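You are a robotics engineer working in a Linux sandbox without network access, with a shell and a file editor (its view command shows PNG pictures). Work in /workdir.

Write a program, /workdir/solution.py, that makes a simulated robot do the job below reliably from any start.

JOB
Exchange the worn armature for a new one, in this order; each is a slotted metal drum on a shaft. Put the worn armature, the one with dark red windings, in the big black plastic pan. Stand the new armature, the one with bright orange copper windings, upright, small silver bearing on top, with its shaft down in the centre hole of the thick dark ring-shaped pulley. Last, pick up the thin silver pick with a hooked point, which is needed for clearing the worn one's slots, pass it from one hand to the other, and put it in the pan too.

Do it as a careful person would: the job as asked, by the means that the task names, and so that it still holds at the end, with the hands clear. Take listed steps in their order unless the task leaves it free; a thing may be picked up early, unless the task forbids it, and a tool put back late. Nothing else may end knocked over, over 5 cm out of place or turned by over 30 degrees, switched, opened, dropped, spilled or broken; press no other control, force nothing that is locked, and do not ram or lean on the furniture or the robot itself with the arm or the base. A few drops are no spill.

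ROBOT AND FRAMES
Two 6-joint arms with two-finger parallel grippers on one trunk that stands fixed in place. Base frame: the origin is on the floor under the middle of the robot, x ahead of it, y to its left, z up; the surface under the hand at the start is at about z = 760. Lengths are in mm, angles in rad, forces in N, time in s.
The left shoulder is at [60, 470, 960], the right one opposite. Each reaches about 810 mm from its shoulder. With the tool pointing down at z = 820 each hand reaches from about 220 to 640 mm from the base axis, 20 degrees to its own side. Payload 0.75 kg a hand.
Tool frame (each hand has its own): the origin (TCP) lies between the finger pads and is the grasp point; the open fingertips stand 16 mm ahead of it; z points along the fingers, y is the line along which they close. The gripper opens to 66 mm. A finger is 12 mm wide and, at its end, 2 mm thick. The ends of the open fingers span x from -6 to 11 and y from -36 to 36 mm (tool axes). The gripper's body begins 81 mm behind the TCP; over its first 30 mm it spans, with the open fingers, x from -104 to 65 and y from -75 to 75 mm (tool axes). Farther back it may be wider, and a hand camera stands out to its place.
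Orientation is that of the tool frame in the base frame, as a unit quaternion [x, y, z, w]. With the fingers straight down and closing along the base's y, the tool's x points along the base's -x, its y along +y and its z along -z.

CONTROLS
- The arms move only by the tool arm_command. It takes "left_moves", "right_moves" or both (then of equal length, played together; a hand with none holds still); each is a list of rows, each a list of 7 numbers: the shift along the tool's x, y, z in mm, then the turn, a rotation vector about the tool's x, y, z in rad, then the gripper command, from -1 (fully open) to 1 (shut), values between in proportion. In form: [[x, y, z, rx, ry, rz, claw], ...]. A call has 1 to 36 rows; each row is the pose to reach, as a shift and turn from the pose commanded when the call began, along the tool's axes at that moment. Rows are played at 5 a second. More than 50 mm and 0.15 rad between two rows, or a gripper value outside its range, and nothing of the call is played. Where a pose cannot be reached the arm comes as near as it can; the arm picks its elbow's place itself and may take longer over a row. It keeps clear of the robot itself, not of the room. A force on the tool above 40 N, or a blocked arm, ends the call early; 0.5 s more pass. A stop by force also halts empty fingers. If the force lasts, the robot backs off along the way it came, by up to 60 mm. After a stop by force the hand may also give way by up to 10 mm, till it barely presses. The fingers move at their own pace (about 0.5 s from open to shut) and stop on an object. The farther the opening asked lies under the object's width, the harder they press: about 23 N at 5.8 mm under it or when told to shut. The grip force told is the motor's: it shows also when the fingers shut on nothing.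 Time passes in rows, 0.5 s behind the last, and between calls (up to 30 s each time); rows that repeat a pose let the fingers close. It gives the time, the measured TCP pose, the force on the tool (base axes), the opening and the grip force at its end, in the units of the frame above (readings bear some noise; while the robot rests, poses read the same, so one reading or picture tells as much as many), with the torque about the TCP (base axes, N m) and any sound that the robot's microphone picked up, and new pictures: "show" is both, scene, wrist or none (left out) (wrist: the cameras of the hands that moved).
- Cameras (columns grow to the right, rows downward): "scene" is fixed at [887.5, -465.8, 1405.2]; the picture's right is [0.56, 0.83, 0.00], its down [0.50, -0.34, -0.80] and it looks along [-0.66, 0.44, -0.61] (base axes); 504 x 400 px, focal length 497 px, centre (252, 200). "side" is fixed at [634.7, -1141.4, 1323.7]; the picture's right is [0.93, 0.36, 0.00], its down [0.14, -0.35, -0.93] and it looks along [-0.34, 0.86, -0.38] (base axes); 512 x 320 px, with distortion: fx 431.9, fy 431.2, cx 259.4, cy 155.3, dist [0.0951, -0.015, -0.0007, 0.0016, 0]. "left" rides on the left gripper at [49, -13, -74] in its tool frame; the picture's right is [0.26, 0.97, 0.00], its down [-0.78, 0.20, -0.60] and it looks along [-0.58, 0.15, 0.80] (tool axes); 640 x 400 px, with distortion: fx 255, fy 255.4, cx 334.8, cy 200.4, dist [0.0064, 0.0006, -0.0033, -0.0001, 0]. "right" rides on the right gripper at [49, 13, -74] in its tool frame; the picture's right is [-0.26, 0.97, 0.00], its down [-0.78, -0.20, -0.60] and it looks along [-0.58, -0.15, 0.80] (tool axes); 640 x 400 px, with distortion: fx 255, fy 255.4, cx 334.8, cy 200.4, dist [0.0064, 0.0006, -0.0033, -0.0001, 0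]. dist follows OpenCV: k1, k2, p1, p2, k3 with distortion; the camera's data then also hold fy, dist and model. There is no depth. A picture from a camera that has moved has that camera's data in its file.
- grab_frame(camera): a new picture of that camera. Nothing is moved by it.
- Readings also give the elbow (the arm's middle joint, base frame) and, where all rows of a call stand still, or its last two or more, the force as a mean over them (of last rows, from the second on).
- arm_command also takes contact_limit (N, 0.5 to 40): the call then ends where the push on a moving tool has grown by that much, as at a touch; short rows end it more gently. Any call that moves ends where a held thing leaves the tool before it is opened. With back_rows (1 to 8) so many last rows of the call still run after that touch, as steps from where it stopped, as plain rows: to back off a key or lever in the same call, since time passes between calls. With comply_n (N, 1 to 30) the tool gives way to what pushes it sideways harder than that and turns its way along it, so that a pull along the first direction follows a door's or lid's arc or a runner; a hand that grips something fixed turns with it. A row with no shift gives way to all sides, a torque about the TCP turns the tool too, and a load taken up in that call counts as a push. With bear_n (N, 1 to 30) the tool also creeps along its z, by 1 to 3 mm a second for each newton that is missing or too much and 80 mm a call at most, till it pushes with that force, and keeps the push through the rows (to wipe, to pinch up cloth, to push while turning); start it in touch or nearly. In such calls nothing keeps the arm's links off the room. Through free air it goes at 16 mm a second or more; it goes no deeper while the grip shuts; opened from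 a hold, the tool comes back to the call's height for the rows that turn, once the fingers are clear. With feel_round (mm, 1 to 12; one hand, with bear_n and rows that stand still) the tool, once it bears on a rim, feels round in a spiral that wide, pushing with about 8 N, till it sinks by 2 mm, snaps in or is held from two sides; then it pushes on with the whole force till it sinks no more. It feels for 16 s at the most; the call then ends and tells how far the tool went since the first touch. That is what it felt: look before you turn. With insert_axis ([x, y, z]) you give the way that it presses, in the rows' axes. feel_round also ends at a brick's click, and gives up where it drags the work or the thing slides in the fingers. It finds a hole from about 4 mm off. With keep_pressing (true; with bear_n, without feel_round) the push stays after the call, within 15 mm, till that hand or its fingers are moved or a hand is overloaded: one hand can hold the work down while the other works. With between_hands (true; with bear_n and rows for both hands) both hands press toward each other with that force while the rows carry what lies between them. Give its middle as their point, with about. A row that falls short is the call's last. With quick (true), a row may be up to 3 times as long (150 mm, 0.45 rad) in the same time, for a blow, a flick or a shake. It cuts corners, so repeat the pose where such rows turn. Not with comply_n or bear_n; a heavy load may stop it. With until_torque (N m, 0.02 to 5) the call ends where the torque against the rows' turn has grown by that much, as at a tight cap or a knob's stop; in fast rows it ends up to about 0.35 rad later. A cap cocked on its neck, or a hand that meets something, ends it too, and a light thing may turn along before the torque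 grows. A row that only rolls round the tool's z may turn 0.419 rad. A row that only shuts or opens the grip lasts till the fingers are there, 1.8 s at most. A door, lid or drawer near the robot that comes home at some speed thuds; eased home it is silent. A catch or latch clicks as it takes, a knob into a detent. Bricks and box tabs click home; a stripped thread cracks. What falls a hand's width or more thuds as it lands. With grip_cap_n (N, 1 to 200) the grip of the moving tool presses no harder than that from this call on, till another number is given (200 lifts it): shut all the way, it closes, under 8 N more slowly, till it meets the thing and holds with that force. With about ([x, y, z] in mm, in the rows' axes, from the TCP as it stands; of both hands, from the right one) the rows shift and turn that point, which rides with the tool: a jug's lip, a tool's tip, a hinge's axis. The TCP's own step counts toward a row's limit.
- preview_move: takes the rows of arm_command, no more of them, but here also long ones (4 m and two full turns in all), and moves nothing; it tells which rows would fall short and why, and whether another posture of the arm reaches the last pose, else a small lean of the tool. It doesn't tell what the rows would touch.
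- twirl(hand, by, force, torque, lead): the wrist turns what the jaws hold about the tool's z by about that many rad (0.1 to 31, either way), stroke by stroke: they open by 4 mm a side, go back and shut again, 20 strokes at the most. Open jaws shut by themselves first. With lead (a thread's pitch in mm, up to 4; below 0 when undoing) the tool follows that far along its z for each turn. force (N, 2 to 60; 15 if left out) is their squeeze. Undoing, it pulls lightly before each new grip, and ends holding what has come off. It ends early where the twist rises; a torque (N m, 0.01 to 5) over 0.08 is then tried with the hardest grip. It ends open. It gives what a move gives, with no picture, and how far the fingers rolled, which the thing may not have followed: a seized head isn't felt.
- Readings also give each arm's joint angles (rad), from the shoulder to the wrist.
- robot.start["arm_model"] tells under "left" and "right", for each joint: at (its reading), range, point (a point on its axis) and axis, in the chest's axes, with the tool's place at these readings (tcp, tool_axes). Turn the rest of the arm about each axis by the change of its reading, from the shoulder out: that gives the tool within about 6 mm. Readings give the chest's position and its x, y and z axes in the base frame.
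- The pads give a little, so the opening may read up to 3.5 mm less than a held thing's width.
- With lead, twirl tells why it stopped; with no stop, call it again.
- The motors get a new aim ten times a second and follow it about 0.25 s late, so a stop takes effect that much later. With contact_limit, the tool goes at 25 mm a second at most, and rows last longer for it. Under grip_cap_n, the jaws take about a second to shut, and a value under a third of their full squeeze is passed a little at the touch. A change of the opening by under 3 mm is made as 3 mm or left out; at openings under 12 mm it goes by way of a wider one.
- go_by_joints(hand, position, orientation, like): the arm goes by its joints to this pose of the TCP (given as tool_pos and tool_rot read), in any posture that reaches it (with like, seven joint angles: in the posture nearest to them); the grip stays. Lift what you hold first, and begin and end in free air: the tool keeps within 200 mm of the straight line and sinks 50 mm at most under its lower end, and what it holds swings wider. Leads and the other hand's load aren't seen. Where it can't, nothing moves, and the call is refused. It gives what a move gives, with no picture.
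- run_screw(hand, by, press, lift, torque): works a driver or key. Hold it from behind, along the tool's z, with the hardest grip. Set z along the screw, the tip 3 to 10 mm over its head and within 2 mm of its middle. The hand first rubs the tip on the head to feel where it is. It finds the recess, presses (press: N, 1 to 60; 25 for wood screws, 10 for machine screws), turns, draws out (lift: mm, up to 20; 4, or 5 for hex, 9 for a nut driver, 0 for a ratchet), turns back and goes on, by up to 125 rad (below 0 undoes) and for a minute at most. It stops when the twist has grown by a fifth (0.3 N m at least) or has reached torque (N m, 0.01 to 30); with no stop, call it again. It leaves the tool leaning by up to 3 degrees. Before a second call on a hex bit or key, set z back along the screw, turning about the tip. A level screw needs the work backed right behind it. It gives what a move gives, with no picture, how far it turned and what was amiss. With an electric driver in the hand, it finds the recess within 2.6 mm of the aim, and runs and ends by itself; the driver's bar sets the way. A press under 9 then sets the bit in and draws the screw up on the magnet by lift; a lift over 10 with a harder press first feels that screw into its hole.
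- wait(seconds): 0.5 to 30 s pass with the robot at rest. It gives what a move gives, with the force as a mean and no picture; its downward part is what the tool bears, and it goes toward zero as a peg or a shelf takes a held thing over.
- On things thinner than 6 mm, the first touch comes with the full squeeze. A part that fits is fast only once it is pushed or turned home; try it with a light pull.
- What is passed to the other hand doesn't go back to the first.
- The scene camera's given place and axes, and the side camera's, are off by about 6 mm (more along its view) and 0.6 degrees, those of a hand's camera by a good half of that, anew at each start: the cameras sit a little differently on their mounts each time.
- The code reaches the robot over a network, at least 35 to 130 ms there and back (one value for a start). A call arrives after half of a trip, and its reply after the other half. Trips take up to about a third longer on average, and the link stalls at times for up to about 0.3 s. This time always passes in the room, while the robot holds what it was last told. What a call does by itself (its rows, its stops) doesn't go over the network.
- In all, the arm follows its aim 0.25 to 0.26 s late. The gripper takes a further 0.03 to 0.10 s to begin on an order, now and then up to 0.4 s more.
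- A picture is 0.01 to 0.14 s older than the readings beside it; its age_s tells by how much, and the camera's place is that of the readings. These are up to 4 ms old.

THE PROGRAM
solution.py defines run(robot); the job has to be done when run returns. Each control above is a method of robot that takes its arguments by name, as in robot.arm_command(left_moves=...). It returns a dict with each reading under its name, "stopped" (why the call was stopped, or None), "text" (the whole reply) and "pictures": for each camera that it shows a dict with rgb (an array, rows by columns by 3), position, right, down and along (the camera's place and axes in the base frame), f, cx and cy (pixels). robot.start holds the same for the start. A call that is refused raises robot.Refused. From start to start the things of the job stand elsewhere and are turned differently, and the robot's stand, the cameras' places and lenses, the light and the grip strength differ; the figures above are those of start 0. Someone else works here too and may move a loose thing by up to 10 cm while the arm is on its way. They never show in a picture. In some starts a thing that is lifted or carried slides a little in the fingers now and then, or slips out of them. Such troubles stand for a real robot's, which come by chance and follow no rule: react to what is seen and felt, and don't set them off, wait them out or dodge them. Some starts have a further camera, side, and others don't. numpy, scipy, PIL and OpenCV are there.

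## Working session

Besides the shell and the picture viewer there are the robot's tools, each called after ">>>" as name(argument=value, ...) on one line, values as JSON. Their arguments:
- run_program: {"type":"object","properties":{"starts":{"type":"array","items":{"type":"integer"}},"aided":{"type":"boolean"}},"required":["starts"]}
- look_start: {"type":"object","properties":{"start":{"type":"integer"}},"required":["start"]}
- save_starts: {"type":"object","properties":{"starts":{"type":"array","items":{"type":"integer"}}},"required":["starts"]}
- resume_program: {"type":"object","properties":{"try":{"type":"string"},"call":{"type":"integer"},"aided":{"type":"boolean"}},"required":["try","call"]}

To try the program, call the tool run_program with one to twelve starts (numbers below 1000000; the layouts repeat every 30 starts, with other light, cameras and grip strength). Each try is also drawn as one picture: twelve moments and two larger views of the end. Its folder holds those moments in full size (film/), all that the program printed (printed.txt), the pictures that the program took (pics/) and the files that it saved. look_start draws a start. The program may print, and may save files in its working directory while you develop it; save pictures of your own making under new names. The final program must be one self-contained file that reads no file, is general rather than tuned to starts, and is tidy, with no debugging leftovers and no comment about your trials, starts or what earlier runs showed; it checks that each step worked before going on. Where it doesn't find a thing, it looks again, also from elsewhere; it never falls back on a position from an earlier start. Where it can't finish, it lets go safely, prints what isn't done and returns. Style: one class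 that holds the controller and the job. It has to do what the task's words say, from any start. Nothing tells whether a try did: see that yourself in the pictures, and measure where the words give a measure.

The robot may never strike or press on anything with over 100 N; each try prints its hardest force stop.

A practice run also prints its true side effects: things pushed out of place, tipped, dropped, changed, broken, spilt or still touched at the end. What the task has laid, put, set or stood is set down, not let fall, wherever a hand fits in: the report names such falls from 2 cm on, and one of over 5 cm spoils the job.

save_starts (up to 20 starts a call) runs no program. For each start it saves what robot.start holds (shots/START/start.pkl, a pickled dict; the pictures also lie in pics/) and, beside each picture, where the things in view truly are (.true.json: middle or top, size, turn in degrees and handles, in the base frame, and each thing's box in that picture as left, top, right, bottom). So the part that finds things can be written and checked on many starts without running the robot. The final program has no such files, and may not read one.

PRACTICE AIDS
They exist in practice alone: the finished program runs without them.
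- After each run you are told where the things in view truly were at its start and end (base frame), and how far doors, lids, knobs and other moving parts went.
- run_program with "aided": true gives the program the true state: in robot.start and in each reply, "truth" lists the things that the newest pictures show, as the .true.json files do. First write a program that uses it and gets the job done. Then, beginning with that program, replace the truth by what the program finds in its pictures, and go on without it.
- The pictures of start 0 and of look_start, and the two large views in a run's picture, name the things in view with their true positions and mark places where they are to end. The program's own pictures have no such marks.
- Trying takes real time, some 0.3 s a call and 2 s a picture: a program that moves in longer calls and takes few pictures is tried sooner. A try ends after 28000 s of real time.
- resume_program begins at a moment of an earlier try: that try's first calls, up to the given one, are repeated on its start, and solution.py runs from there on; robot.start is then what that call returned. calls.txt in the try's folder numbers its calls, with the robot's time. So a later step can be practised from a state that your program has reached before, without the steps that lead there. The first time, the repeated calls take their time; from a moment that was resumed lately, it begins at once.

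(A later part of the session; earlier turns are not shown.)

```bash
cd /workdir/dev; cat arm.py ctl.py
```

```text
from det import *

DOWN = np.diag([-1.0, 1.0, -1.0])
SIDEWAYS = np.array([0.0, 1.0, 0.0])
JOINT_AXES = np.array([UP, SIDEWAYS, SIDEWAYS, UP, SIDEWAYS, UP])
JOINT_LOW = np.array([-2.9, -1.5, 0.45, -2.8, 0.3, -2.8])
JOINT_HIGH = np.array([2.9, 1.36, 2.7, 2.8, 2.05, 2.8])
JOINT_ERROR = np.radians([1.5, 0.7, 0.7, 3.0, 1.5, 3.0])
LAG_FORWARD = np.array([1.0, 9.0, 5.0, 1.0, 3.5, 1.0]) / 1000
LAG_BACK = np.array([-1.0, -19.0, -10.0, -1.0, -3.5, -1.0]) / 1000


def forward(arm, q):
    """Tool orientation and place for six joint angles, with each joint's axis and a point on it."""
    R, p, axes, points = np.eye(3), arm.shoulder, [], []
    for axis, angle, length in zip(JOINT_AXES, q, (0, arm.links[0], 0, arm.links[1], 0, arm.links[2])):
        axes.append(R @ axis)
        points.append(p)
        R = R @ rot(axis * angle)
        p = p + R[:, 2] * length
    return R, p, np.array(axes), np.array(points)


def inverse(arm, R, p):
    """Joint angles for a tool pose, elbow up; out of reach, the arm is stretched towards it."""
    (upper, fore, hand), wrist = arm.links, p - R[:, 2] * arm.links[2] - arm.shoulder
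    bend = np.arccos(np.clip((wrist @ wrist - upper ** 2 - fore ** 2) / (2 * upper * fore), -1, 0.995))
    waist = np.arctan2(wrist[1], wrist[0])
    lift = np.arctan2(np.hypot(*wrist[:2]), wrist[2]) - np.arctan2(fore * np.sin(bend), upper + fore * np.cos(bend))
    W = (rot(UP * waist) @ rot(SIDEWAYS * (lift + bend))).T @ R
    return np.array([waist, lift, bend, np.arctan2(W[1, 2], W[0, 2]), np.arccos(np.clip(W[2, 2], -1, 1)),
                     np.arctan2(W[2, 1], -W[2, 0])])
from arm import *

LABELS = {'worn': 'worn armature', 'new': 'new armature', 'pulley': 'pulley', 'pan': 'pan', 'pick': 'pick'}
ARMATURES = ('worn', 'new')
LOAD_SAG = np.array([0, 2.5, 3.0, 3.0, 3.0, 0]) * 1e-5
PAN_FLOOR = BENCH + 3
PINCH = np.array([3.0, 0.0, 14.0])
NECK = 87.0
SOLIDS = {'worn': ((13, 0, 110), (38, 34, 80)), 'new': ((13, 0, 110), (38, 34, 73)), 'pulley': ((52, 0, 36),)}
BODY = np.vstack([np.mgrid[-104:66:16.9, -75:76:15, -111:-80:30].reshape(3, -1).T,
                  np.mgrid[-60:61:30, -50:51:25, -231:-130:30].reshape(3, -1).T])


def compose(a, b):
    return a[0] @ b[0], a[0] @ b[1] + a[1]


def invert(a):
    return a[0].T, -a[0].T @ a[1]


def raised(pose, height):
    return pose[0], pose[1] + UP * height


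def backed(pose, distance):
    return pose[0], pose[1] - pose[0][:, 2] * distance


def leaning(yaw, pitch=0.0, roll=0.0):
    """Tool orientation whose fingers lean from straight down by pitch towards yaw, and sideways by roll."""
    return rot(UP * yaw) @ rot([0, -pitch, 0]) @ rot([roll, 0, 0]) @ DOWN


def heading(v):
    return np.arctan2(v[1], v[0])


def cheapest(options):
    """The choice of the cheapest (cost, choice) pair, or None if none is possible."""
    cost, choice = min(options, key=lambda option: option[0], default=(np.inf, None))
    return choice if cost < np.inf else None


def pivoted(pose, angle):
    """A pose in the tool frame, turned about the line that joins the fingertips."""
    R = rot(SIDEWAYS * angle)
    return compose((R, PINCH - R @ PINCH), pose)


def displaced(a, b):
    """Whether two poses of a thing differ by more than a second look could explain."""
    return np.linalg.norm(a[1] - b[1]) > 18 or np.linalg.norm(rotvec(a[0].T @ b[0])) > 0.35


def tilt_of(R):
    return np.arccos(np.clip(R[2, 2], -1, 1))


def neck_hold(spin, pitch):
    """Tool pose, in an armature's frame, that pinches its commutator."""
    R = leaning(spin, pitch)
    return R, UP * NECK - R @ PINCH


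class Unfinished(Exception):
    pass


class Exchange:
    """Controller and job."""

    def __init__(self, robot):
        self.robot, self.reply = robot, robot.start
        self.left, self.right = self.new_arm('left', 0), self.new_arm('right', 6)
        self.slots = {'worn': 12, 'new': 14, 'pulley': 16}
        self.state = np.zeros(18)
        self.doubt = np.diag(np.r_[JOINT_ERROR, JOINT_ERROR, np.full(6, 500.0)] ** 2)
        self.things = {}

    def new_arm(self, name, slot):
        model = self.reply['arm_model'][name]
        points = np.array([*model['point'], model['tcp']])[1::2] @ self.reply['chest axes'] + self.reply['chest position']
        arm = SimpleNamespace(name=name, slot=slice(slot, slot + 6), shoulder=points[0], gap=66.0, mount=None, held=None,
                              links=np.linalg.norm(np.diff(points, axis=0), axis=1))
        arm.aim = self.reading(arm)
        return arm

    # Readings

    def reading(self, arm):
        return (Rotation.from_quat(self.reply[arm.name + '_tool_rot']).as_matrix(),
                np.array(self.reply[arm.name + '_tool_pos'], float))

    def joints(self, arm):
        return inverse(arm, *self.reading(arm)) + self.state[arm.slot]

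    def pose(self, arm):
        return forward(arm, self.joints(arm))[:2]

    def opening(self, arm):
        return self.reply[arm.name + '_finger_gap']

    # Motion

    def play(self, arm, steps, **options):
        """Send (pose, opening) steps as rows; False if the robot ended them early."""
        for first in range(0, len(steps), 36):
            rows, chunk = [], steps[first:first + 36]
            for pose, gap in chunk:
                R, p = compose(invert(arm.aim), pose)
                rows.append([*map(float, p), *map(float, rotvec(R)), float(1 - gap / 33)])
            self.reply = self.robot.arm_command(**{arm.name + '_moves': rows}, **options)
            arm.aim, arm.gap = chunk[-1]
            if self.reply['stopped'] or 'out of reach' in self.reply['text']:
                arm.aim = self.reading(arm)
                return False
        return True

    @staticmethod
    def path(arm, start, goal, shares):
        """Poses along a straight line, turned as the joints would turn them."""
        a, b = inverse(arm, *start), inverse(arm, *goal)
        return [(forward(arm, a + (b - a) * s)[0], start[1] + (goal[1] - start[1]) * s) for s in shares]

    def move(self, arm, *goals, speed=28.0, gap=None):
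        """Go through poses, aiming ahead of each joint by what its friction holds back."""
        offset, here, q = self.state[arm.slot], self.pose(arm), self.joints(arm)
        lag = inverse(arm, *arm.aim) + offset - q
        aims, gap = [arm.aim], arm.gap if gap is None else gap
        for goal in goals:
            turn = np.abs(inverse(arm, *goal) - q).max()
            count = int(1.5 * max(np.linalg.norm(goal[1] - here[1]), 220 * turn) / speed) + 1
            for pose in self.path(arm, here, goal, 0.5 - 0.5 * np.cos(np.pi * np.arange(1, count + 1) / count)):
                change = inverse(arm, *pose) - q
                _, p, axes, points = forward(arm, q)
                sag = np.cross(axes, p - points)[:, 2] * LOAD_SAG * (arm.held in ARMATURES)
                lag = np.where(change > 3e-4, np.maximum(lag, LAG_FORWARD + sag), lag)
                lag = np.where(change < -3e-4, np.minimum(lag, LAG_BACK + sag), lag)
                q = q + change
                (R0, p0), (R, p) = aims[-1], forward(arm, q + lag - offset)[:2]
                turn = rotvec(R0.T @ R)
                parts = int(max(np.linalg.norm(p - p0) / 48, np.linalg.norm(turn) / 0.145)) + 1
                aims += [(R0 @ rot(turn * k / parts), p0 + (p - p0) * k / parts) for k in range(1, parts + 1)]
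            here = goal
        return self.play(arm, [(aim, gap) for aim in aims[1:] + aims[-1:]])

    def settle(self, arm, goal, within=2.0, speed=14.0):
        """Go to a pose and correct until the readings agree with it."""
        for _ in range(4):
            if not self.move(arm, goal, speed=speed):
                return False
            if np.linalg.norm(self.pose(arm)[1] - goal[1]) < within:
                break
        return True

    def grip(self, arm, *gaps, **options):
        return self.play(arm, [(arm.aim, gap) for gap in gaps], **options)

    def touch_down(self, arm, goal, press):
        """Lower onto a surface that should stop the hand at goal, until the arm gives way by press."""
        self.settle(arm, raised(goal, 8))
        target = raised(goal, -press - 2)
        for _ in range(3):
            self.move(arm, target, speed=5)
            if self.pose(arm)[1][2] - target[1][2] > 0.6 * press:
                break
            target = raised(self.pose(arm), -press)

    def travel(self, arm, goal, level=935.0, gap=None):
        """Go over the things on the bench: up, across and down."""
        here = self.pose(arm)
        rise, drop = level - here[1][2], level - goal[1][2]
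        return self.move(arm, *[raised(here, rise)] * int(rise > 8), *[raised(goal, drop)] * int(drop > 8), goal, gap=gap)

    # Planning

    def strain(self, arm, pose):
        """A cost for the posture that reaches a pose; infinite if there is none."""
        q = inverse(arm, *pose)
        if (q < JOINT_LOW).any() or (q > JOINT_HIGH).any():
            return np.inf
        margin = np.minimum(q - JOINT_LOW, JOINT_HIGH - q)
        return 0.05 * (q[3] ** 2 + 0.5 * q[5] ** 2) + np.square(np.maximum(0.35 - margin, 0)).sum() * 3

    def clearance(self, points, ignore=()):
        """The least distance from points to the things on the bench."""
        least = np.inf
        for name, (R, p) in self.things.items():
            if name in ignore or name == 'pick':
                continue
            x, y, z = ((points - p) @ R).T
            if name == 'pan':
                outside = np.c_[np.abs(x) - 75, np.abs(y) - 45]
                wall = np.linalg.norm(np.maximum(outside, 0), axis=1) - 20 - np.clip(z, 0, 58) / 5
                least = min(least, np.maximum(np.abs(wall) - 4, z - 58).min())
            for radius, low, high in SOLIDS.get(name, ()):
                least = min(least, np.max([np.hypot(x, y) - radius, low - z, z - high], axis=0).min())
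        return least

    def hand_cost(self, arm, pose, gap, ignore=()):
        """A cost for putting a hand at a pose, by its posture and by the room around it."""
        cost = self.strain(arm, pose)
        if cost == np.inf:
            return cost
        R, p = pose
        body = BODY @ R.T + p
        jaws = np.vstack([part[:4] + (part[4:] - part[:4]) * s for part, _ in fingers(gap) for s in np.linspace(0, 1.6, 9)])
        beyond = np.maximum(self.things['pulley'][1][0] + 85 - body[:, 0], body[:, 2] - BENCH - 120)
        room = min(self.clearance(body), self.clearance(jaws @ R.T + p, ignore) + 4, body[:, 2].min() - BENCH - 5, beyond.min())
        return cost + (np.inf if room < 3 else (max(22 - room, 0) / 15) ** 2)

    # Seeing

    def calibrate_camera(self, arm):
        """Measure where the hand camera sits, from the fingers against the bare bench."""
        side, best = np.sign(arm.shoulder[1]), 0.0
        for x, y, yaw, pitch in ((310, 560, 0.5, 0), (300, 640, 0.9, 0), (280, 480, 1.2, -0.2), (380, 560, 0.5, 0.7)):
            self.travel(arm, (leaning(side * yaw, pitch), np.array([x, side * y, 960.0])), gap=66)
            cam, (R, p) = camera(self.robot.grab_frame(camera=arm.name)['pictures'][arm.name]), self.reading(arm)
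            cam.R, cam.p = cam.R @ R, (cam.p - p) @ R
            found = mount_error(cam, self.opening(arm))
            if found.support > best:
                best, arm.mount = found.support, compose(invert((found.R, found.p)), (cam.R.T, cam.p))
            if best > 0.88:
                return

    def view(self, arm):
        """A picture from a hand's camera, placed by the calibrated arm, with its fingers masked."""
        cam = camera(self.robot.grab_frame(camera=arm.name)['pictures'][arm.name])
        cam.R, cam.p = arm.mount[0].T, arm.mount[1]
        jaws = render(cam, fingers(self.opening(arm), (FINGER, FINGER_ROOT)), np.eye(3), np.zeros(3))
        cam.free = np.uint8(cv2.dilate(jaws, np.ones((5, 5))) == 0)
        return self.placed(arm, cam)

    def placed(self, arm, cam):
        R, cam.p = compose(self.pose(arm), arm.mount)
        cam.R = R.T
        return cam

    def learn(self, arm, name, found):
        """Kalman step on the joint errors and the place of a thing that stands upright on the bench."""
        k, middle = self.slots[name], points_of(MODELS[name]).mean(axis=0)
        centre, (_, p, axes, points) = found.R @ middle + found.p, forward(arm, self.joints(arm))
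        H = np.zeros((5, len(self.state)))
        H[:3, arm.slot], H[3:, arm.slot], H[:2, k:k + 2] = np.cross(axes, centre - points).T, axes.T[:2], -np.eye(2)
        miss = np.r_[centre - [*self.state[k:k + 2], BENCH + middle[2]], np.cross(UP, found.R[:, 2])[:2]]
        sight = centre - compose(self.pose(arm), arm.mount)[1]
        noise = np.linalg.inv(found.info + np.diag([1e-3] * 3 + [10] * 3))[:5, :5] + np.diag([0.8] * 3 + [0.012] * 2) ** 2
        noise[:3, :3] += np.outer(sight, sight) * (0.012 ** 2) + np.eye(3) * (sight @ sight) * 0.003 ** 2
        self.doubt[arm.slot, arm.slot] += np.diag(JOINT_ERROR / 25) ** 2
        for shifted in (1.0, 100.0):
            self.doubt[k:k + 2, k:k + 2] += np.eye(2) * shifted ** 2
            spread = self.doubt @ H.T
            weight = np.linalg.inv(H @ spread + noise)
            if miss @ weight @ miss < 22:
                self.state -= spread @ weight @ miss
                self.doubt -= spread @ weight @ spread.T
                return True
        return False

    def spot(self, arm, name, cam=None):
        """Find a resting thing in a hand camera's picture and note where it is."""
        cam = cam or self.view(arm)
        if name == 'pick':
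            return self.spot_pick(cam, 0.5)
        spread, found = (20, 20, 12, 0.1, 0.1, 0.15), None
        if name in self.things:
            found = refine(cam, name, [self.things[name]], 36, spread)
        if found is None or found.worth < 0.8:
            found = max(filter(None, [found, find(cam, name, spread)]), key=lambda f: f.worth, default=None)
        if found is None or found.worth < 0.62:
            return False
        if name in self.slots and tilt_of(found.R) < 0.35 and self.learn(arm, name, found):
            self.placed(arm, cam)
            self.things[name] = np.eye(3), np.r_[self.state[self.slots[name]:][:2], BENCH]
        elif name == 'pan':
            self.things[name] = rot(UP * heading(found.R[:, 0])), np.r_[found.p[:2], BENCH]
        elif tilt_of(found.R) < 0.35 or name == 'pulley':
            self.things[name] = np.eye(3), found.p
        else:
            self.things[name] = rot(UP * heading(found.R[:, 2])) @ rot(SIDEWAYS * tilt_of(found.R)), found.p
        return True

    def spot_pick(self, cam, needed):
        """Find the pick on the bare part of the bench and note where it is."""
        for name in MODELS.keys() & self.things.keys():
            cam.free[cv2.dilate(render(cam, MODELS[name], *self.things[name]), np.ones((5, 5))) > 0] = 0
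        areas = [((215, -520), (self.things['pulley'][1][0] + 35, 520))]
        if 'pick' in self.things:
            areas.insert(0, (self.things['pick'][1][:2] - 40, self.things['pick'][1][:2] + 40))
        for low, high in areas:
            score, pose = find_pick(cam, low, high)
            if score > needed:
                self.things['pick'] = pose
                return True
        return False

    def overview(self, *names):
        """Rough places of things from the fixed cameras."""
        for name in names:
            self.things.pop(name, None)
        for source in ('scene', 'side'):
            missing = [name for name in names if name not in self.things]
            if missing and source in self.robot.start['pictures']:
                cam = camera(self.robot.grab_frame(camera=source)['pictures'][source])
                for name in missing:
                    if name == 'pick':
                        self.spot_pick(cam, 0.42)
                    elif (found := find(cam, name, (15, 15, 2, 0.01, 0.01, 0.1))) and found.worth > 0.68:
                        self.things[name] = found.R, found.p

    def look_at(self, arm, place, distance, yaw=0.0):
        """Bring a place into the clear part of a hand camera's picture."""
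        options = []
        for pitch in np.arange(-0.3, 0.95, 0.1):
            for turn in np.arange(-0.9, 1, 0.3):
                R = leaning(0.6 * heading(place - arm.shoulder) + yaw + turn, pitch)
                pose = R, place - R @ (arm.mount[1] + unit([-0.2, 0.05 * np.sign(arm.shoulder[1]), 1]) * distance)
                pose = raised(pose, max(925 - pose[1][2], 0))
                options.append((self.strain(arm, pose) + pitch ** 2 + turn ** 2, pose))
        pose = cheapest(options)
        if pose:
            self.travel(arm, pose)
        return self.view(arm)

    def middle(self, name):
        R, p = self.things[name]
        return p + R[:, 2] * {'pick': 0, 'pulley': 30}.get(name, 55)

    def locate(self, arm, name, yaw=0.0):
        """Look at a thing where it was, else where the fixed cameras see it, else all along the bench."""
        distance = {'pan': 350, 'pick': 235}.get(name, 250)
        for fresh in (False, True):
            if fresh:
                self.overview(name)
            if name in self.things:
                cam = self.look_at(arm, self.middle(name), distance, yaw + 0.5 * fresh)
                if self.spot(arm, name, cam):
                    return cam
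        self.things.pop(name, None)
        for x, y in ((330, 150), (330, -50), (450, 0), (450, 200), (360, 380), (340, 560)):
            cam = self.look_at(arm, np.array([x, y * np.sign(arm.shoulder[1]), BENCH + 20]), 340)
            if self.spot(arm, name, cam):
                return self.look_again(arm, name, distance) or cam
        raise Unfinished(f'the {LABELS[name]} was not found')

    def look_again(self, arm, name, distance):
        cam = self.look_at(arm, self.middle(name), distance)
        return cam if self.spot(arm, name, cam) else None

    def survey(self, arm, name):
        """Look at the pulley and an armature from two sides, which also calibrates the arm."""
        for yaw in (-0.6, 0.6):
            seen = [thing for thing in ('pulley', name) if thing in self.things]
            if seen:
                cam = self.look_at(arm, np.mean([self.middle(thing) for thing in seen], axis=0), 300, yaw)
                for thing in ('pulley', name):
                    self.spot(arm, thing, cam)
        self.locate(arm, 'pulley')

    def park(self, arm):
        self.travel(arm, (leaning(0), np.array([320, 430 * np.sign(arm.shoulder[1]), 1000.0])))
```

```bash
cd /workdir/dev; cat job.py probe.py sh.py common.py dbg.py; ls ../runs ../runs/*007* | head -120
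```

```text
    # Armatures

    def plan_hold(self, arm, name):
        """The tool pose, in the armature's frame, from which to pinch its commutator."""
        thing, options = self.things[name], []
        if tilt_of(thing[0]) < 0.35:
            for pitch in np.arange(-0.1, 0.85, 0.1):
                later = self.plan_seat(arm, invert(neck_hold(0, pitch)), 0, (0,))[0] if name == 'new' else 0
                options += [(later + (pitch - 0.15) ** 2, neck_hold(heading(thing[1] - arm.shoulder) + turn, pitch))
                            for turn in np.arange(-1.5, 1.6, 0.25)]
        else:
            options = [(max(abs(pitch) - 1, 0) * 3 + 6 * turn ** 2, neck_hold(spin + turn, pitch)) for spin in (0, np.pi)
                       for turn in (0, -0.25, 0.25) for pitch in np.arange(-1.5, 1.51, 0.075)]
        return cheapest([(cost + self.hand_cost(arm, compose(thing, hold), 44, [name])
                          + self.hand_cost(arm, backed(compose(thing, hold), 75), 44), hold) for cost, hold in options])

    def approach(self, arm, name, hold, stages, gap):
        """Close in on a hold, looking again at each stage; False if the thing is no longer where it was."""
        self.travel(arm, backed(compose(self.things[name], hold), stages[0]), gap=gap)
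        for distance in stages[1:]:
            before = self.things[name]
            if not self.spot(arm, name) or displaced(before, self.things[name]):
                self.move(arm, backed(self.pose(arm), 30))
                return False
            if distance is not None:
                self.settle(arm, backed(compose(self.things[name], hold), distance))
        return True

    def measure_held(self, arm):
        """Update how the held armature sits in the hand; False if it is not seen there."""
        cam, tool = self.view(arm), self.pose(arm)
        cam.R, cam.p = arm.mount[0].T, arm.mount[1]
        axis = tool[0] @ arm.grasp[0][:, 2]
        swing_down = np.arctan2(np.cross(axis, UP) @ tool[0][:, 1], axis[2])
        poses = [pivoted(arm.grasp, angle) for angle in np.r_[0, swing_down + np.arange(-0.6, 0.61, 0.1)]]
        found = refine(cam, arm.held, poses, 10, (5, 2, 6, 0.05, 0.2, 0.05), 0.28)
        if found:
            arm.grasp = swing(UP, found.R[:, 2] * [1, 0.5, 1]), found.p
            arm.grasp = arm.grasp[0], found.p + NECK * (found.R[:, 2] - arm.grasp[0][:, 2])
        return bool(found)

    def holding(self, arm):
        """Whether the fingers still have something between them."""
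        if arm.held and self.opening(arm) < (1.5 if arm.held == 'pick' else 6):
            self.things[arm.held] = compose(self.pose(arm), arm.grasp)
            arm.held = None
        return bool(arm.held)

    def take_armature(self, arm, name):
        """Pick up an armature, standing or lying, so that it hangs shaft down."""
        self.locate(arm, name)
        hold = self.plan_hold(arm, name)
        if hold is None:
            raise Unfinished(f'the {LABELS[name]} lies where the hand cannot take it')
        if not self.approach(arm, name, hold, (80, 35, 0, None), 44):
            return False
        self.settle(arm, compose(self.things[name], hold))
        self.grip(arm, 36, 30, 26, 0, 0)
        if not 18 < self.opening(arm) < 31:
            self.let_go(arm, 50)
            return False
        arm.held, arm.grasp = name, compose(invert(self.pose(arm)), self.things.pop(name))
        R, p = self.pose(arm)
        self.move(arm, (R, np.r_[p[:2], BENCH + NECK + 30 - (R @ PINCH)[2]]), speed=10)
        return self.holding(arm) and (self.measure_held(arm) or self.holding(arm))

    def let_go(self, arm, gap):
        """Open the fingers gently and draw them straight back."""
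        start = self.opening(arm)
        self.grip(arm, start + 3, gap, gap)
        if arm.held:
            self.things[arm.held], arm.held = compose(self.pose(arm), arm.grasp), None
        self.move(arm, backed(self.pose(arm), 60), speed=16)

    def held_points(self, arm, tool):
        R, p = compose(tool, arm.grasp)
        return points_of(MODELS[arm.held])[::4] @ R.T + p

    def carry(self, arm, goal):
        """Take the held armature to a pose on the lowest level that clears what is in between."""
        here = self.pose(arm)
        lowest = self.held_points(arm, here)[:, 2].min() - BENCH
        for level in (40, 62, 85, 115, 145):
            start = raised(here, max(level - lowest, 0))
            end = raised(goal, max(level + BENCH - self.held_points(arm, goal)[:, 2].min(), 0))
            route = self.path(arm, start, end, np.linspace(0.1, 1, 10))
            if min(self.clearance(self.held_points(arm, pose)) for pose in route) > 20:
                break
        self.move(arm, start, end, goal, speed=18)
        return self.holding(arm)

    def plan_laying(self, arm):
        """Tool poses for setting the worn armature's tip on the pan's floor and for lowering it on its side."""
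        (R, p), options = self.things['pan'], []
        for yaw in np.arange(24) * np.pi / 12:
            for side in (1, -1):
                for along in (-45, -30, 30, 45):
                    frame = rot(UP * yaw)
                    tip = p + R[:, 0] * along + frame[:, 0] * side * 43 + UP * (PAN_FLOOR + 3 - BENCH)
                    slanted, lying = (frame @ rot(SIDEWAYS * -side * angle) for angle in (0.28, LYING[0]))
                    first = compose((slanted, tip), invert(self.square(arm.grasp)))
                    last = first[0], first[1] + (lying[:, 2] - slanted[:, 2]) * NECK
                    cost = self.strain(arm, raised(first, 80)) + self.hand_cost(arm, first, 26) + self.hand_cost(arm, last, 44)
                    if cost < np.inf:
                        room = min(self.clearance(points_of(MODELS['worn'])[::4] @ Q.T + tip) for Q in (slanted, lying))
                        options.append((cost + (max(16 - room, 0) / 5) ** 2 + 0.3 * tilt_of(-first[0]) ** 2, (first, last)))
        return cheapest(options)

    @staticmethod
    def square(grasp):
        """An armature's pose in the hand, spun about its own axis so that its y is the closing line."""
        z = grasp[0][:, 2]
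        x = unit(np.cross(SIDEWAYS, z))
        return np.c_[x, np.cross(z, x), z], grasp[1]

    def in_pan(self, place):
        R, p = self.things['pan']
        return (np.abs((place - p) @ R) < [105, 75, 62]).all()

    def bin_worn(self):
        arm = self.right
        self.locate(arm, 'pan')
        if not self.take_armature(arm, 'worn'):
            return False
        plan = self.plan_laying(arm)
        if not self.carry(arm, raised(plan[0], 80)):
            return False
        self.measure_held(arm)
        first, last = self.plan_laying(arm)
        self.move(arm, raised(first, 80), speed=18)
        self.touch_down(arm, first, 7)
        middle = first[0], (first[1] + last[1]) / 2 + UP * 4
        self.move(arm, middle, raised(last, -4), speed=8)
        arm.grasp = compose(invert(last), (swing(UP, last[1] + last[0] @ PINCH - compose(first, arm.grasp)[1]), compose(first, arm.grasp)[1]))
        self.let_go(arm, 44)
        self.locate(arm, 'worn')
        return self.in_pan(self.middle('worn'))

    def plan_seat(self, arm, grasp, height, slants=(0, -0.1, 0.1, -0.2, 0.2)):
        """Cost and tool pose for the new armature's shaft in the pulley's hole, or that much above."""
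        place, options = self.things['pulley'][1] + UP * 19, []
        for slant in slants:
            for turn in np.arange(-1.2, 1.3, 0.15):
                R = rot(UP * (heading(place - arm.shoulder) + turn)) @ rot(SIDEWAYS * slant)
                tool = compose((R, place - R[:, 2] * 17), invert(self.square(grasp)))
                cost = self.hand_cost(arm, tool, 44) + self.strain(arm, raised(tool, 65))
                options.append((cost + 30 * slant ** 2, raised(tool, height)))
        return min(options, key=lambda option: option[0])

    def seat_new(self):
        arm = self.left
        if not self.take_armature(arm, 'new'):
            return False
        cost, above = self.plan_seat(arm, arm.grasp, 58)
        if not self.carry(arm, above):
            return False
        self.measure_held(arm)
        cost, goal = self.plan_seat(arm, arm.grasp, 0)
        self.settle(arm, raised(goal, 48))
        self.measure_held(arm)
        self.touch_down(arm, goal, 8)
        self.let_go(arm, 44)
        self.locate(arm, 'new')
        R, p = self.things['new']
        return tilt_of(R) < 0.2 and np.linalg.norm((p - self.things['pulley'][1])[:2]) < 14

    # The pick

    def plan_pinch(self, arm):
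        """The tool pose, in the pick's frame, that takes one end of its handle and leaves the other free."""
        options = []
        for yaw, along in ((0, 15), (np.pi, -15)):
            for pitch in np.arange(-0.6, 0.65, 0.1):
                for roll in np.arange(-0.35, 0.36, 0.07):
                    R = leaning(yaw, pitch, roll)
                    tips = np.vstack([part[:4] for part, _ in fingers(9)]) - [3, 0, 16]
                    hold = R, np.array([along, 0, -3.5 - (tips @ R[2]).min()]) - R @ [3, 0, 16]
                    hold = R, hold[1] - R[:, 2] * [1, 1, 0] * ((hold[1] + R @ [3, 0, 16])[2] / R[2, 2])
                    pose = compose(self.things['pick'], hold)
                    options.append((self.hand_cost(arm, pose, 22) + self.hand_cost(arm, backed(pose, 70), 22)
                                    + 2 * pitch ** 2 + 8 * roll ** 2, hold))
        return cheapest(options)

    def take_pick(self, arm):
        self.locate(arm, 'pick')
        hold = self.plan_pinch(arm)
        if hold is None:
            raise Unfinished('the pick lies where the hand cannot take it')
        if not self.approach(arm, 'pick', hold, (80, 25, None), 26):
            return False
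        self.touch_down(arm, compose(self.things['pick'], hold), 4)
        self.grip(arm, 16, 9, 0, 0)
        arm.held, arm.grasp = 'pick', invert(hold)
        del self.things['pick']
        self.move(arm, backed(self.pose(arm), 50), speed=14)
        if self.holding(arm):
            return True
        self.grip(arm, 40)
        return False

    def plan_meeting(self):
        """Poses of the giving and the taking hand, with the pick level between them."""
        giver, taker, options = self.left, self.right, []
        R, p = giver.grasp
        free = np.sign(R[0, 0])
        along = R[:, 0] * free
        frame = np.c_[along, SIDEWAYS, np.cross(along, SIDEWAYS)], p + along * 14
        for z in (900, 930, 960, 990):
            for y in (-60, 0, 60):
                for lean in (1.0, 1.15, 1.3):
                    place = np.array([305.0, y, z])
                    give = compose((leaning(0, 0, -lean), place), invert(frame))
                    Q = leaning(0, 0, 1.85 - lean)
                    take = Q, place - Q @ [3, 0, 7]
                    cost = self.hand_cost(giver, give, 8) + self.hand_cost(taker, take, 30) + self.strain(taker, backed(take, 70))
                    options.append((cost + (z - 900) / 200 + (lean - 1.15) ** 2, (give, take)))
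        return cheapest(options)

    def pass_pick(self):
        giver, taker = self.left, self.right
        give, take = self.plan_meeting()
        self.travel(giver, give, 960)
        self.settle(giver, give)
        if not self.holding(giver):
            return False
        take = compose(compose(self.pose(giver), invert(give)), take)
        self.travel(taker, backed(take, 70), 1000, gap=30)
        for distance in (30, 0):
            self.settle(taker, backed(take, distance))
            self.view(taker)
        self.grip(taker, 18, 9, 0, 0)
        taker.held, taker.grasp = 'pick', compose(invert(take), compose(give, giver.grasp))
        if not self.holding(taker):
            self.let_go(taker, 30)
            return False
        giver.held = None
        self.let_go(giver, 26)
        self.park(giver)
        return self.holding(taker)

    def lay_pick(self, arm):
        (R, p), options = self.things['pan'], []
        rod = np.linspace([-63, 0, 0], [26, 0, 0], 8) @ arm.grasp[0].T + arm.grasp[1]
        for yaw in np.arange(-6, 7) * np.pi / 12:
            for x in range(-75, 76, 15):
                for y in range(-45, 46, 15):
                    Q = leaning(yaw)
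                    place = p + R @ [x, y, 0] - Q @ rod.mean(axis=0)
                    pose = Q, np.r_[place[:2], PAN_FLOOR + 16]
                    room = self.clearance(rod @ Q.T + pose[1])
                    if room > 4 and all(self.in_pan(end) for end in rod[[0, -1]] @ Q.T + pose[1]):
                        options.append((self.hand_cost(arm, pose, 20) + (max(25 - room, 0) / 12) ** 2, pose))
        pose = cheapest(options)
        self.travel(arm, raised(pose, 100), 900)
        if not self.holding(arm):
            return False
        self.touch_down(arm, pose, 3)
        self.let_go(arm, 18)
        return True

    def run(self):
        self.overview('worn', 'new', 'pulley', 'pan')
        for arm in (self.left, self.right):
            self.calibrate_camera(arm)
        self.survey(self.right, 'worn')
        print('worn', any(self.bin_worn() for _ in range(3)))
        self.park(self.right)
        self.survey(self.left, 'new')
        print('new', any(self.seat_new() for _ in range(3)))
        print('pick', any(self.take_pick(self.left) for _ in range(3)) and self.pass_pick() and self.lay_pick(self.right))
        self.park(self.right)

import pickle as _pk
_fit_log=[]
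class Probe(Exchange):
    def __init__(s, robot):
        s.out=open('trace.txt','w'); s.truth={}; s.n=0; s.k=0
        s.note(robot.start)
        class R:
            start=robot.start; Refused=robot.Refused
            def __getattr__(_,name):
                def call(**kw):
                    s.n+=1; r=getattr(robot,name)(**kw); s.note(r); s.raw=r; return r
                return call
        super().__init__(R())
    def note(s,r):
        for t in r.get('truth') or []: s.truth[t['name']]=t
    def log(s,*a):
        with np.printoptions(precision=1,suppress=True,linewidth=200):
            print('[%d t%.0f]'%(s.n,s.reply['t']),*[('%.2f'%x if isinstance(x,float) else x) for x in a],file=s.out,flush=True)
    def tr(s,name):
        t=s.truth.get({'worn':'armature','new':'new armature','pulley':'pulley','pan':'drain pan','pick':'hook pick'}[name])
        return 'true %s tilt %s yaw %s'%(np.int32(t['centre']),t['tilt'],t['yaw']) if t else ''
    def move(s,arm,*g,**k):
        q0=s.joints(arm); ok=super().move(arm,*g,**k); R,p=s.pose(arm)
        lag=(inverse(arm,*arm.aim)-inverse(arm,*s.reading(arm)))*1e3
        _,_,ax,pt=forward(arm,s.joints(arm))
        with open('lags.txt','a') as f: print(arm.name,arm.held,*(s.joints(arm)-(inverse(arm,*g[-2]) if len(g)>1 else q0))*1e3,*lag,*np.cross(ax,p-pt)[:,2],k.get('speed',28),file=f)
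        s.log(' move',arm.name[0],np.int32(g[-1][1]),'err',p-g[-1][1],'%.1f'%np.degrees(np.linalg.norm(rotvec(R@g[-1][0].T))),'F',np.int32(s.reply[arm.name+'_ft_force']),'gap',s.opening(arm),'' if ok else 'STOP '+str(s.reply['stopped'] or s.reply['text'][:200]))
        return ok
    def grip(s,arm,*g,**k):
        ok=super().grip(arm,*g,**k); s.log(' grip',arm.name[0],np.int32(g),k or '','gap',s.opening(arm),s.reply[arm.name+'_grasp_force'],s.reply['stopped'] or ''); return ok
    def view(s,arm):
        c=super().view(arm); s.cam=c; pic=dict(s.raw['pictures'][arm.name]); pic['rgb']=cv2.imencode('.png',pic['rgb'])[1]
        _pk.dump(dict(pic=pic,R=c.R,p=c.p,free=np.packbits(c.free),things=s.things,truth=s.truth,tool=s.pose(arm),mount=arm.mount,held=arm.held,grasp=getattr(arm,'grasp',None),gap=s.opening(arm),
            other=[(s.pose(a),s.opening(a),getattr(a,'grasp',None)) for a in (s.left,s.right) if a is not arm][0]),open('cam%03d.pkl'%s.n,'wb'))
        return c
    def shot(s,cam,name,pose,text=''):
        im=cam.rgb.copy()
        if pose is not None:
            if name=='pick':
                for a,b in (([25.5,0,0],[-25.5,0,0]),([-25.5,-5,0],[-25.5,5,0]),([-50,0,0],[-56,0,0])): cv2.line(im,*[tuple(np.int32(project(cam,pose[0]@x+pose[1])+.5)) for x in (a,b)],(0,255,255))
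            else: im[cv2.Canny(render(cam,MODELS[name] if isinstance(name,str) else name,*pose)*25,5,5)>0]=(0,255,255)
        cv2.putText(im,'%d %s'%(s.n,text),(3,im.shape[0]-8),0,0.8,(255,255,0),2)
        s.k+=1; cv2.imwrite('shot%03d.jpg'%s.k,im[...,::-1])
    def spot(s,arm,name,cam=None):
        _fit_log.clear(); cam=cam or s.view(arm); ok=super().spot(arm,name,cam); t=s.things.get(name)
        s.log('spot#%d'%(s.k+1),arm.name[0],name,ok,t and s.middle(name),t and 'tilt %d az %d'%(np.degrees(tilt_of(t[0])),np.degrees(heading(t[0][:,0] if tilt_of(t[0])<0.3 else t[0][:,2]))),' '.join(_fit_log),s.tr(name),'off',np.degrees(s.state[arm.slot]))
        s.shot(cam,name,t,'%s %s'%(name,ok)); return ok
    def measure_held(s,arm):
        _fit_log.clear(); ok=super().measure_held(arm); R,p=arm.grasp; ax=R[:,2]; W=compose(s.pose(arm),arm.grasp)
        s.log('HELD#%d'%(s.k+1),ok,'neck',p+ax*NECK,'pitch %.0f roll %.1f'%(np.degrees(np.arctan2(-ax[0],-ax[2])),np.degrees(np.arcsin(ax[1]))),'c',W[1]+55*W[0][:,2],'tilt %.0f'%np.degrees(tilt_of(W[0])),' '.join(_fit_log),s.tr(arm.held))
        s.shot(s.cam,arm.held,arm.grasp,'held %s'%ok); return ok
def _wrap(name):
    f=getattr(Exchange,name)
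    def g(s,*a,**k):
        s.log('>>',name,*[x.name if hasattr(x,'name') else x for x in a if isinstance(x,str) or hasattr(x,'name')]); r=f(s,*a,**k)
        if isinstance(r,(bool,np.bool_)): s.log('<<',name,r)
        return r
    setattr(Probe,name,g)
for _n in [n for n in vars(Exchange) if n.split('_')[0] in ('bin','seat','take','pass','lay','carry','touch','let','overview','survey','locate','fetch','rehang','drag')]: _wrap(_n)
_refine,_find_pick=refine,find_pick
def refine(*a,**k):
    f=_refine(*a,**k); _fit_log.append('(s%.2f w%.2f)'%(f.support,f.worth) if f else '(-)'); return f
def find_pick(*a,**k):
    f=_find_pick(*a,**k); _fit_log.append('(%.2f)'%f[0]); return f
def run(robot):
    Probe(robot).run()
import sys
from common import *
run=sorted(glob.glob('/workdir/runs/'+sys.argv[1]+'*'))[-1]
fs=sorted(glob.glob(run+'/**/shot*.jpg',recursive=True))
sel=[]
for a in sys.argv[2:]:
    if '-' in a[1:]: lo,hi=a.split('-'); sel+=fs[int(lo)-1:int(hi)]
    else: sel.append(fs[int(a)-1 if int(a)>0 else int(a)])
ims=[rd(f) for f in sel or fs]
n=2 if len(ims)<=4 else 3 if len(ims)<=9 else 4
if n>2: ims=[cv2.resize(i,None,fx=2.4/n,fy=2.4/n,interpolation=cv2.INTER_AREA) for i in ims]
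save('a',grid(ims,n)); print(run,len(fs))
import pickle, json, numpy as np, cv2, glob, os
def load(s):
    d=pickle.load(open(f'/workdir/shots/{s}/start.pkl','rb'))
    T={}
    for f in glob.glob(f'/workdir/shots/{s}/pics/*.true.json'):
        for t in json.load(open(f))['things']:
            T.setdefault(t['name'],t)
    return d,T
def save(name,rgb): cv2.imwrite(f'/workdir/view/{name}.png',rgb[:,:,::-1])
def grid(ims,n):
    h=max(i.shape[0] for i in ims); w=max(i.shape[1] for i in ims)
    rows=(len(ims)+n-1)//n
    G=np.zeros((rows*h,n*w,3),np.uint8)
    for k,i in enumerate(ims): G[k//n*h:k//n*h+i.shape[0],k%n*w:k%n*w+i.shape[1]]=i
    return G
def rd(p): return cv2.imread(p)[:,:,::-1].copy()
def runpics(run,names): return [rd(f'/workdir/runs/{run}/pics/{n}.png') for n in names]
def proj(c,P):
    R=np.array([c['right'],c['down'],c['along']],float); q=(np.asarray(P,float)-c['position'])@R.T
    x=q[...,0]/q[...,2]; y=q[...,1]/q[...,2]
    if 'dist' in c:
        k1,k2,p1,p2,k3=c['dist']; r2=x*x+y*y; g=1+k1*r2+k2*r2*r2+k3*r2**3
        x,y=x*g+2*p1*x*y+p2*(r2+2*x*x), y*g+p1*(r2+2*y*y)+2*p2*x*y
    return np.stack([c['f']*x+c['cx'],c.get('fy',c['f'])*y+c['cy']],-1)
def rect(c,o,u,v,ur,vr,s):
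    U,V=np.meshgrid(np.arange(ur[0],ur[1],1/s),np.arange(vr[1],vr[0],-1/s))
    p=proj(c,np.array(o)+U[...,None]*u+V[...,None]*v).astype(np.float32)
    return cv2.remap(c['rgb'],p[...,0],p[...,1],cv2.INTER_CUBIC)
def ticks(im,ur,vr,s,step=10):
    im=im.copy()
    for u in range(int(np.ceil(ur[0]/step))*step,int(ur[1]),step):
        x=int((u-ur[0])*s); cv2.putText(im,str(u),(x-8,12),0,0.35,(0,255,255),1)
        for v in range(int(np.ceil(vr[0]/step))*step,int(vr[1]),step): cv2.circle(im,(x,int((vr[1]-v)*s)),1,(0,255,255),-1)
    for v in range(int(np.ceil(vr[0]/step))*step,int(vr[1]),step): cv2.putText(im,str(v),(0,int((vr[1]-v)*s)+3),0,0.35,(0,255,255),1)
    return im
from common import *
import numpy as np, cv2
np.set_printoptions(suppress=True,precision=1,linewidth=200)
def overlay(V,c,E,size=380,text='',box=None):
    x=V.project(c,E[:,:3]) if len(E) else np.array([[100,0],[500,300.]])
    m=(x.min(0)+x.max(0))/2; w=(x.max(0)-x.min(0)).max()+24
    if box is not None: m,w=np.array(box[:2]),box[2]
    z=size/w; M=np.array([[z,0,size/2-m[0]*z],[0,z,size/2-m[1]*z]],float)
    im=cv2.warpAffine((255*(c.rgb/255.)**0.7).astype(np.uint8),M,(size,size),flags=cv2.INTER_CUBIC)
    for xx,e in zip(x,E):
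        a=M@[*xx,1]; b=M@[*(xx+e[3:5]*e[5]),1]
        if e[6]>0.3: cv2.line(im,tuple(np.int32(a+.5)),tuple(np.int32(b+.5)),(255,255,0))
        cv2.circle(im,tuple(np.int32(a+.5)),0,(0,255,255),-1)
    for i,t in enumerate(text.split('\n')): cv2.putText(im,t,(3,12+12*i),0,0.4,(0,0,0),3); cv2.putText(im,t,(3,12+12*i),0,0.4,(255,255,255),1)
    return im
def tool(V,r,h): return V.Rotation.from_quat(r[h+'_tool_rot']).as_matrix(),np.array(r[h+'_tool_pos'])
def mount(V,r,h):
    c=V.camera(r['pictures'][h]); R,p=tool(V,r,h); c.R=c.R@R; c.p=R.T@(c.p-p)
    f=V.mount_error(c,r[h+'_finger_gap'])
    return c.R@f.R, f.R.T@(c.p-f.p), f
def handcam(V,r,h,m):
    c=V.camera(r['pictures'][h]); c.R,c.p=m[0],m[1]
    c.free=np.uint8(cv2.dilate(V.render(c,V.fingers(r[h+'_finger_gap'],(V.FINGER,V.FINGER_ROOT)),np.eye(3),np.zeros(3)),np.ones((5,5)))==0)
    R,p=tool(V,r,h); c.R=m[0]@R.T; c.p=R@m[1]+p
    return c
../runs:
003_start0
004_start4
005_start1
005_start14
005_start3
005_start4
005_start7
006_start3
007_start3

../runs/007_start3:
calls.txt
cam007.pkl
cam009.pkl
cam011.pkl
cam013.pkl
cam015.pkl
cam017.pkl
cam022.pkl
cam025.pkl
cam030.pkl
cam032.pkl
cam042.pkl
cam045.pkl
cam047.pkl
cam049.pkl
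cam051.pkl
cam053.pkl
cam055.pkl
cam057.pkl
cam063.pkl
cam065.pkl
cam067.pkl
cam073.pkl
cam076.pkl
cam078.pkl
cam081.pkl
cam083.pkl
cam086.pkl
cam088.pkl
film
film.png
lags.txt
pics
printed.txt
shot001.jpg
shot002.jpg
shot003.jpg
shot004.jpg
shot005.jpg
shot006.jpg
shot007.jpg
shot008.jpg
shot009.jpg
shot010.jpg
shot011.jpg
shot012.jpg
shot013.jpg
shot014.jpg
shot015.jpg
shot016.jpg
shot017.jpg
shot018.jpg
shot019.jpg
shot020.jpg
shot021.jpg
shot022.jpg
shot023.jpg
shot024.jpg
shot025.jpg
shot026.jpg
shot027.jpg
shot028.jpg
shot029.jpg
shot030.jpg
shot031.jpg
shot032.jpg
solution.py
trace.txt
```

```bash
cd /workdir/dev; python sh.py 007 27-30; cat ../runs/007_start3/trace.txt | cut -c1-210 | tail -42
```

```text
/workdir/runs/007_start3 32
[63 t106] >> carry left
[64 t112]  move l [468  56 920] err [ 0.8 -0.1  0.5] 0.2 F [-1  1  1] gap 26.20 
[64 t112] << carry True
[65 t112] HELD#24 True neck [ 0.4 -0.1 13.7] pitch 11 roll -0.2 c [470.7  54.8 875.3] tilt 0 (s0.51 w0.78) true [467  53 874] tilt 0 yaw -68.0
[66 t114]  move l [468  56 910] err [ 0.5 -1.1  0.7] 0.3 F [ 18 -18  -2] gap 26.20 
[67 t114] HELD#25 True neck [-2.8  0.5 14.5] pitch 20 roll 0.5 c [469.8  54.9 865.9] tilt 8 (s0.38 w0.64) true [467  52 864] tilt 0 yaw -68.0
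[67 t114] >> touch_down left
[68 t116]  move l [468  56 870] err [0.3 0.4 1.2] 0.2 F [1 0 0] gap 26.20 
[69 t118]  move l [468  56 852] err [ 3.1 -2.2 11.1] 1.2 F [10 -8 13] gap 26.20 
[69 t118] >> let_go left
[70 t120]  grip l [29 44 44]  gap 44.20 0.00 
[71 t122]  move l [461  64 915] err [-0.4  0.1 -9. ] 1.2 F [-1  0 -8] gap 44.20 
[71 t122] >> locate left new
[72 t124]  move l [433  73 982] err [ 0.2 -0.6  5.6] 0.5 F [ 15 -15   0] gap 44.20 
[73 t124] spot#26 l new True [478.1  52.7 815. ] tilt 0 az 0 (s0.64 w0.90) true [469  52 818] tilt 0 yaw -69.0 off [-2.   0.4 -0.3  5.4 -1.9  2.4]
[73 t124] << seat_new True
[73 t124] >> take_pick left
[73 t124] >> locate left pick
[73 t124] >> overview pick
[75 t127]  move l [314  44 925] err [-2.2  2.7 -2.3] 0.9 F [ 3 -5  5] gap 44.20 
[76 t127] spot#27 l pick True [326.7  59.4 763.5] tilt 0 az -72 (0.62) true [318  79 764] tilt 0 yaw -71.0 off [-2.   0.4 -0.3  5.4 -1.9  2.4]
[77 t133]  move l [332  42 856] err [ 0.5 -0.2  1.6] 0.3 F [ 2 -3  5] gap 26.20 
[78 t133] spot#28 l pick False [326.7  59.4 763.5] tilt 0 az -72 (0.36) (0.36) true [318  79 764] tilt 0 yaw -71.0 off [-2.   0.4 -0.3  5.4 -1.9  2.4]
[79 t135]  move l [332  42 887] err [ 1.   0.4 -6.1] 0.6 F [ 1 -2 -8] gap 26.20 
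[79 t135] << take_pick False
[79 t135] >> take_pick left
[79 t135] >> locate left pick
[80 t138]  move l [322  63 925] err [-0.3 -0.5  0.4] 0.4 F [-1  2  3] gap 26.20 
[81 t138] spot#29 l pick True [327.4  59.2 763.5] tilt 0 az -70 (0.66) true [318  79 764] tilt 0 yaw -71.0 off [-2.   0.4 -0.3  5.4 -1.9  2.4]
[82 t142]  move l [333  42 856] err [1.2 0.3 2.5] 0.4 F [ 1 -4  5] gap 26.20 
[83 t142] spot#30 l pick False [327.4  59.2 763.5] tilt 0 az -70 (0.36) (0.36) true [318  79 764] tilt 0 yaw -71.0 off [-2.   0.4 -0.3  5.4 -1.9  2.4]
[84 t145]  move l [334  42 888] err [ 0.7  0.9 -5.7] 1.0 F [ 0  1 -9] gap 26.20 
[84 t145] << take_pick False
[84 t145] >> take_pick left
[84 t145] >> locate left pick
[85 t148]  move l [323  62 925] err [ 0.2 -0.8  1.4] 0.2 F [ 2 -2  6] gap 26.20 
[86 t148] spot#31 l pick True [327.2  58.5 763.5] tilt 0 az -72 (0.65) true [318  79 764] tilt 0 yaw -71.0 off [-2.   0.4 -0.3  5.4 -1.9  2.4]
[87 t152]  move l [332  41 856] err [-0.2 -1.   2.8] 0.4 F [ 2 -3  5] gap 26.20 
[88 t152] spot#32 l pick False [327.2  58.5 763.5] tilt 0 az -72 (0.34) (0.34) true [318  79 764] tilt 0 yaw -71.0 off [-2.   0.4 -0.3  5.4 -1.9  2.4]
[89 t155]  move l [332  40 888] err [-0.   0.7 -4.1] 0.6 F [  0   1 -10] gap 26.20 
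[89 t155] << take_pick False
[90 t156]  move r [ 320 -430 1000] err [-0.4 -0.2  0.6] 0.1 F [-11  -3  -6] gap 44.20 
```

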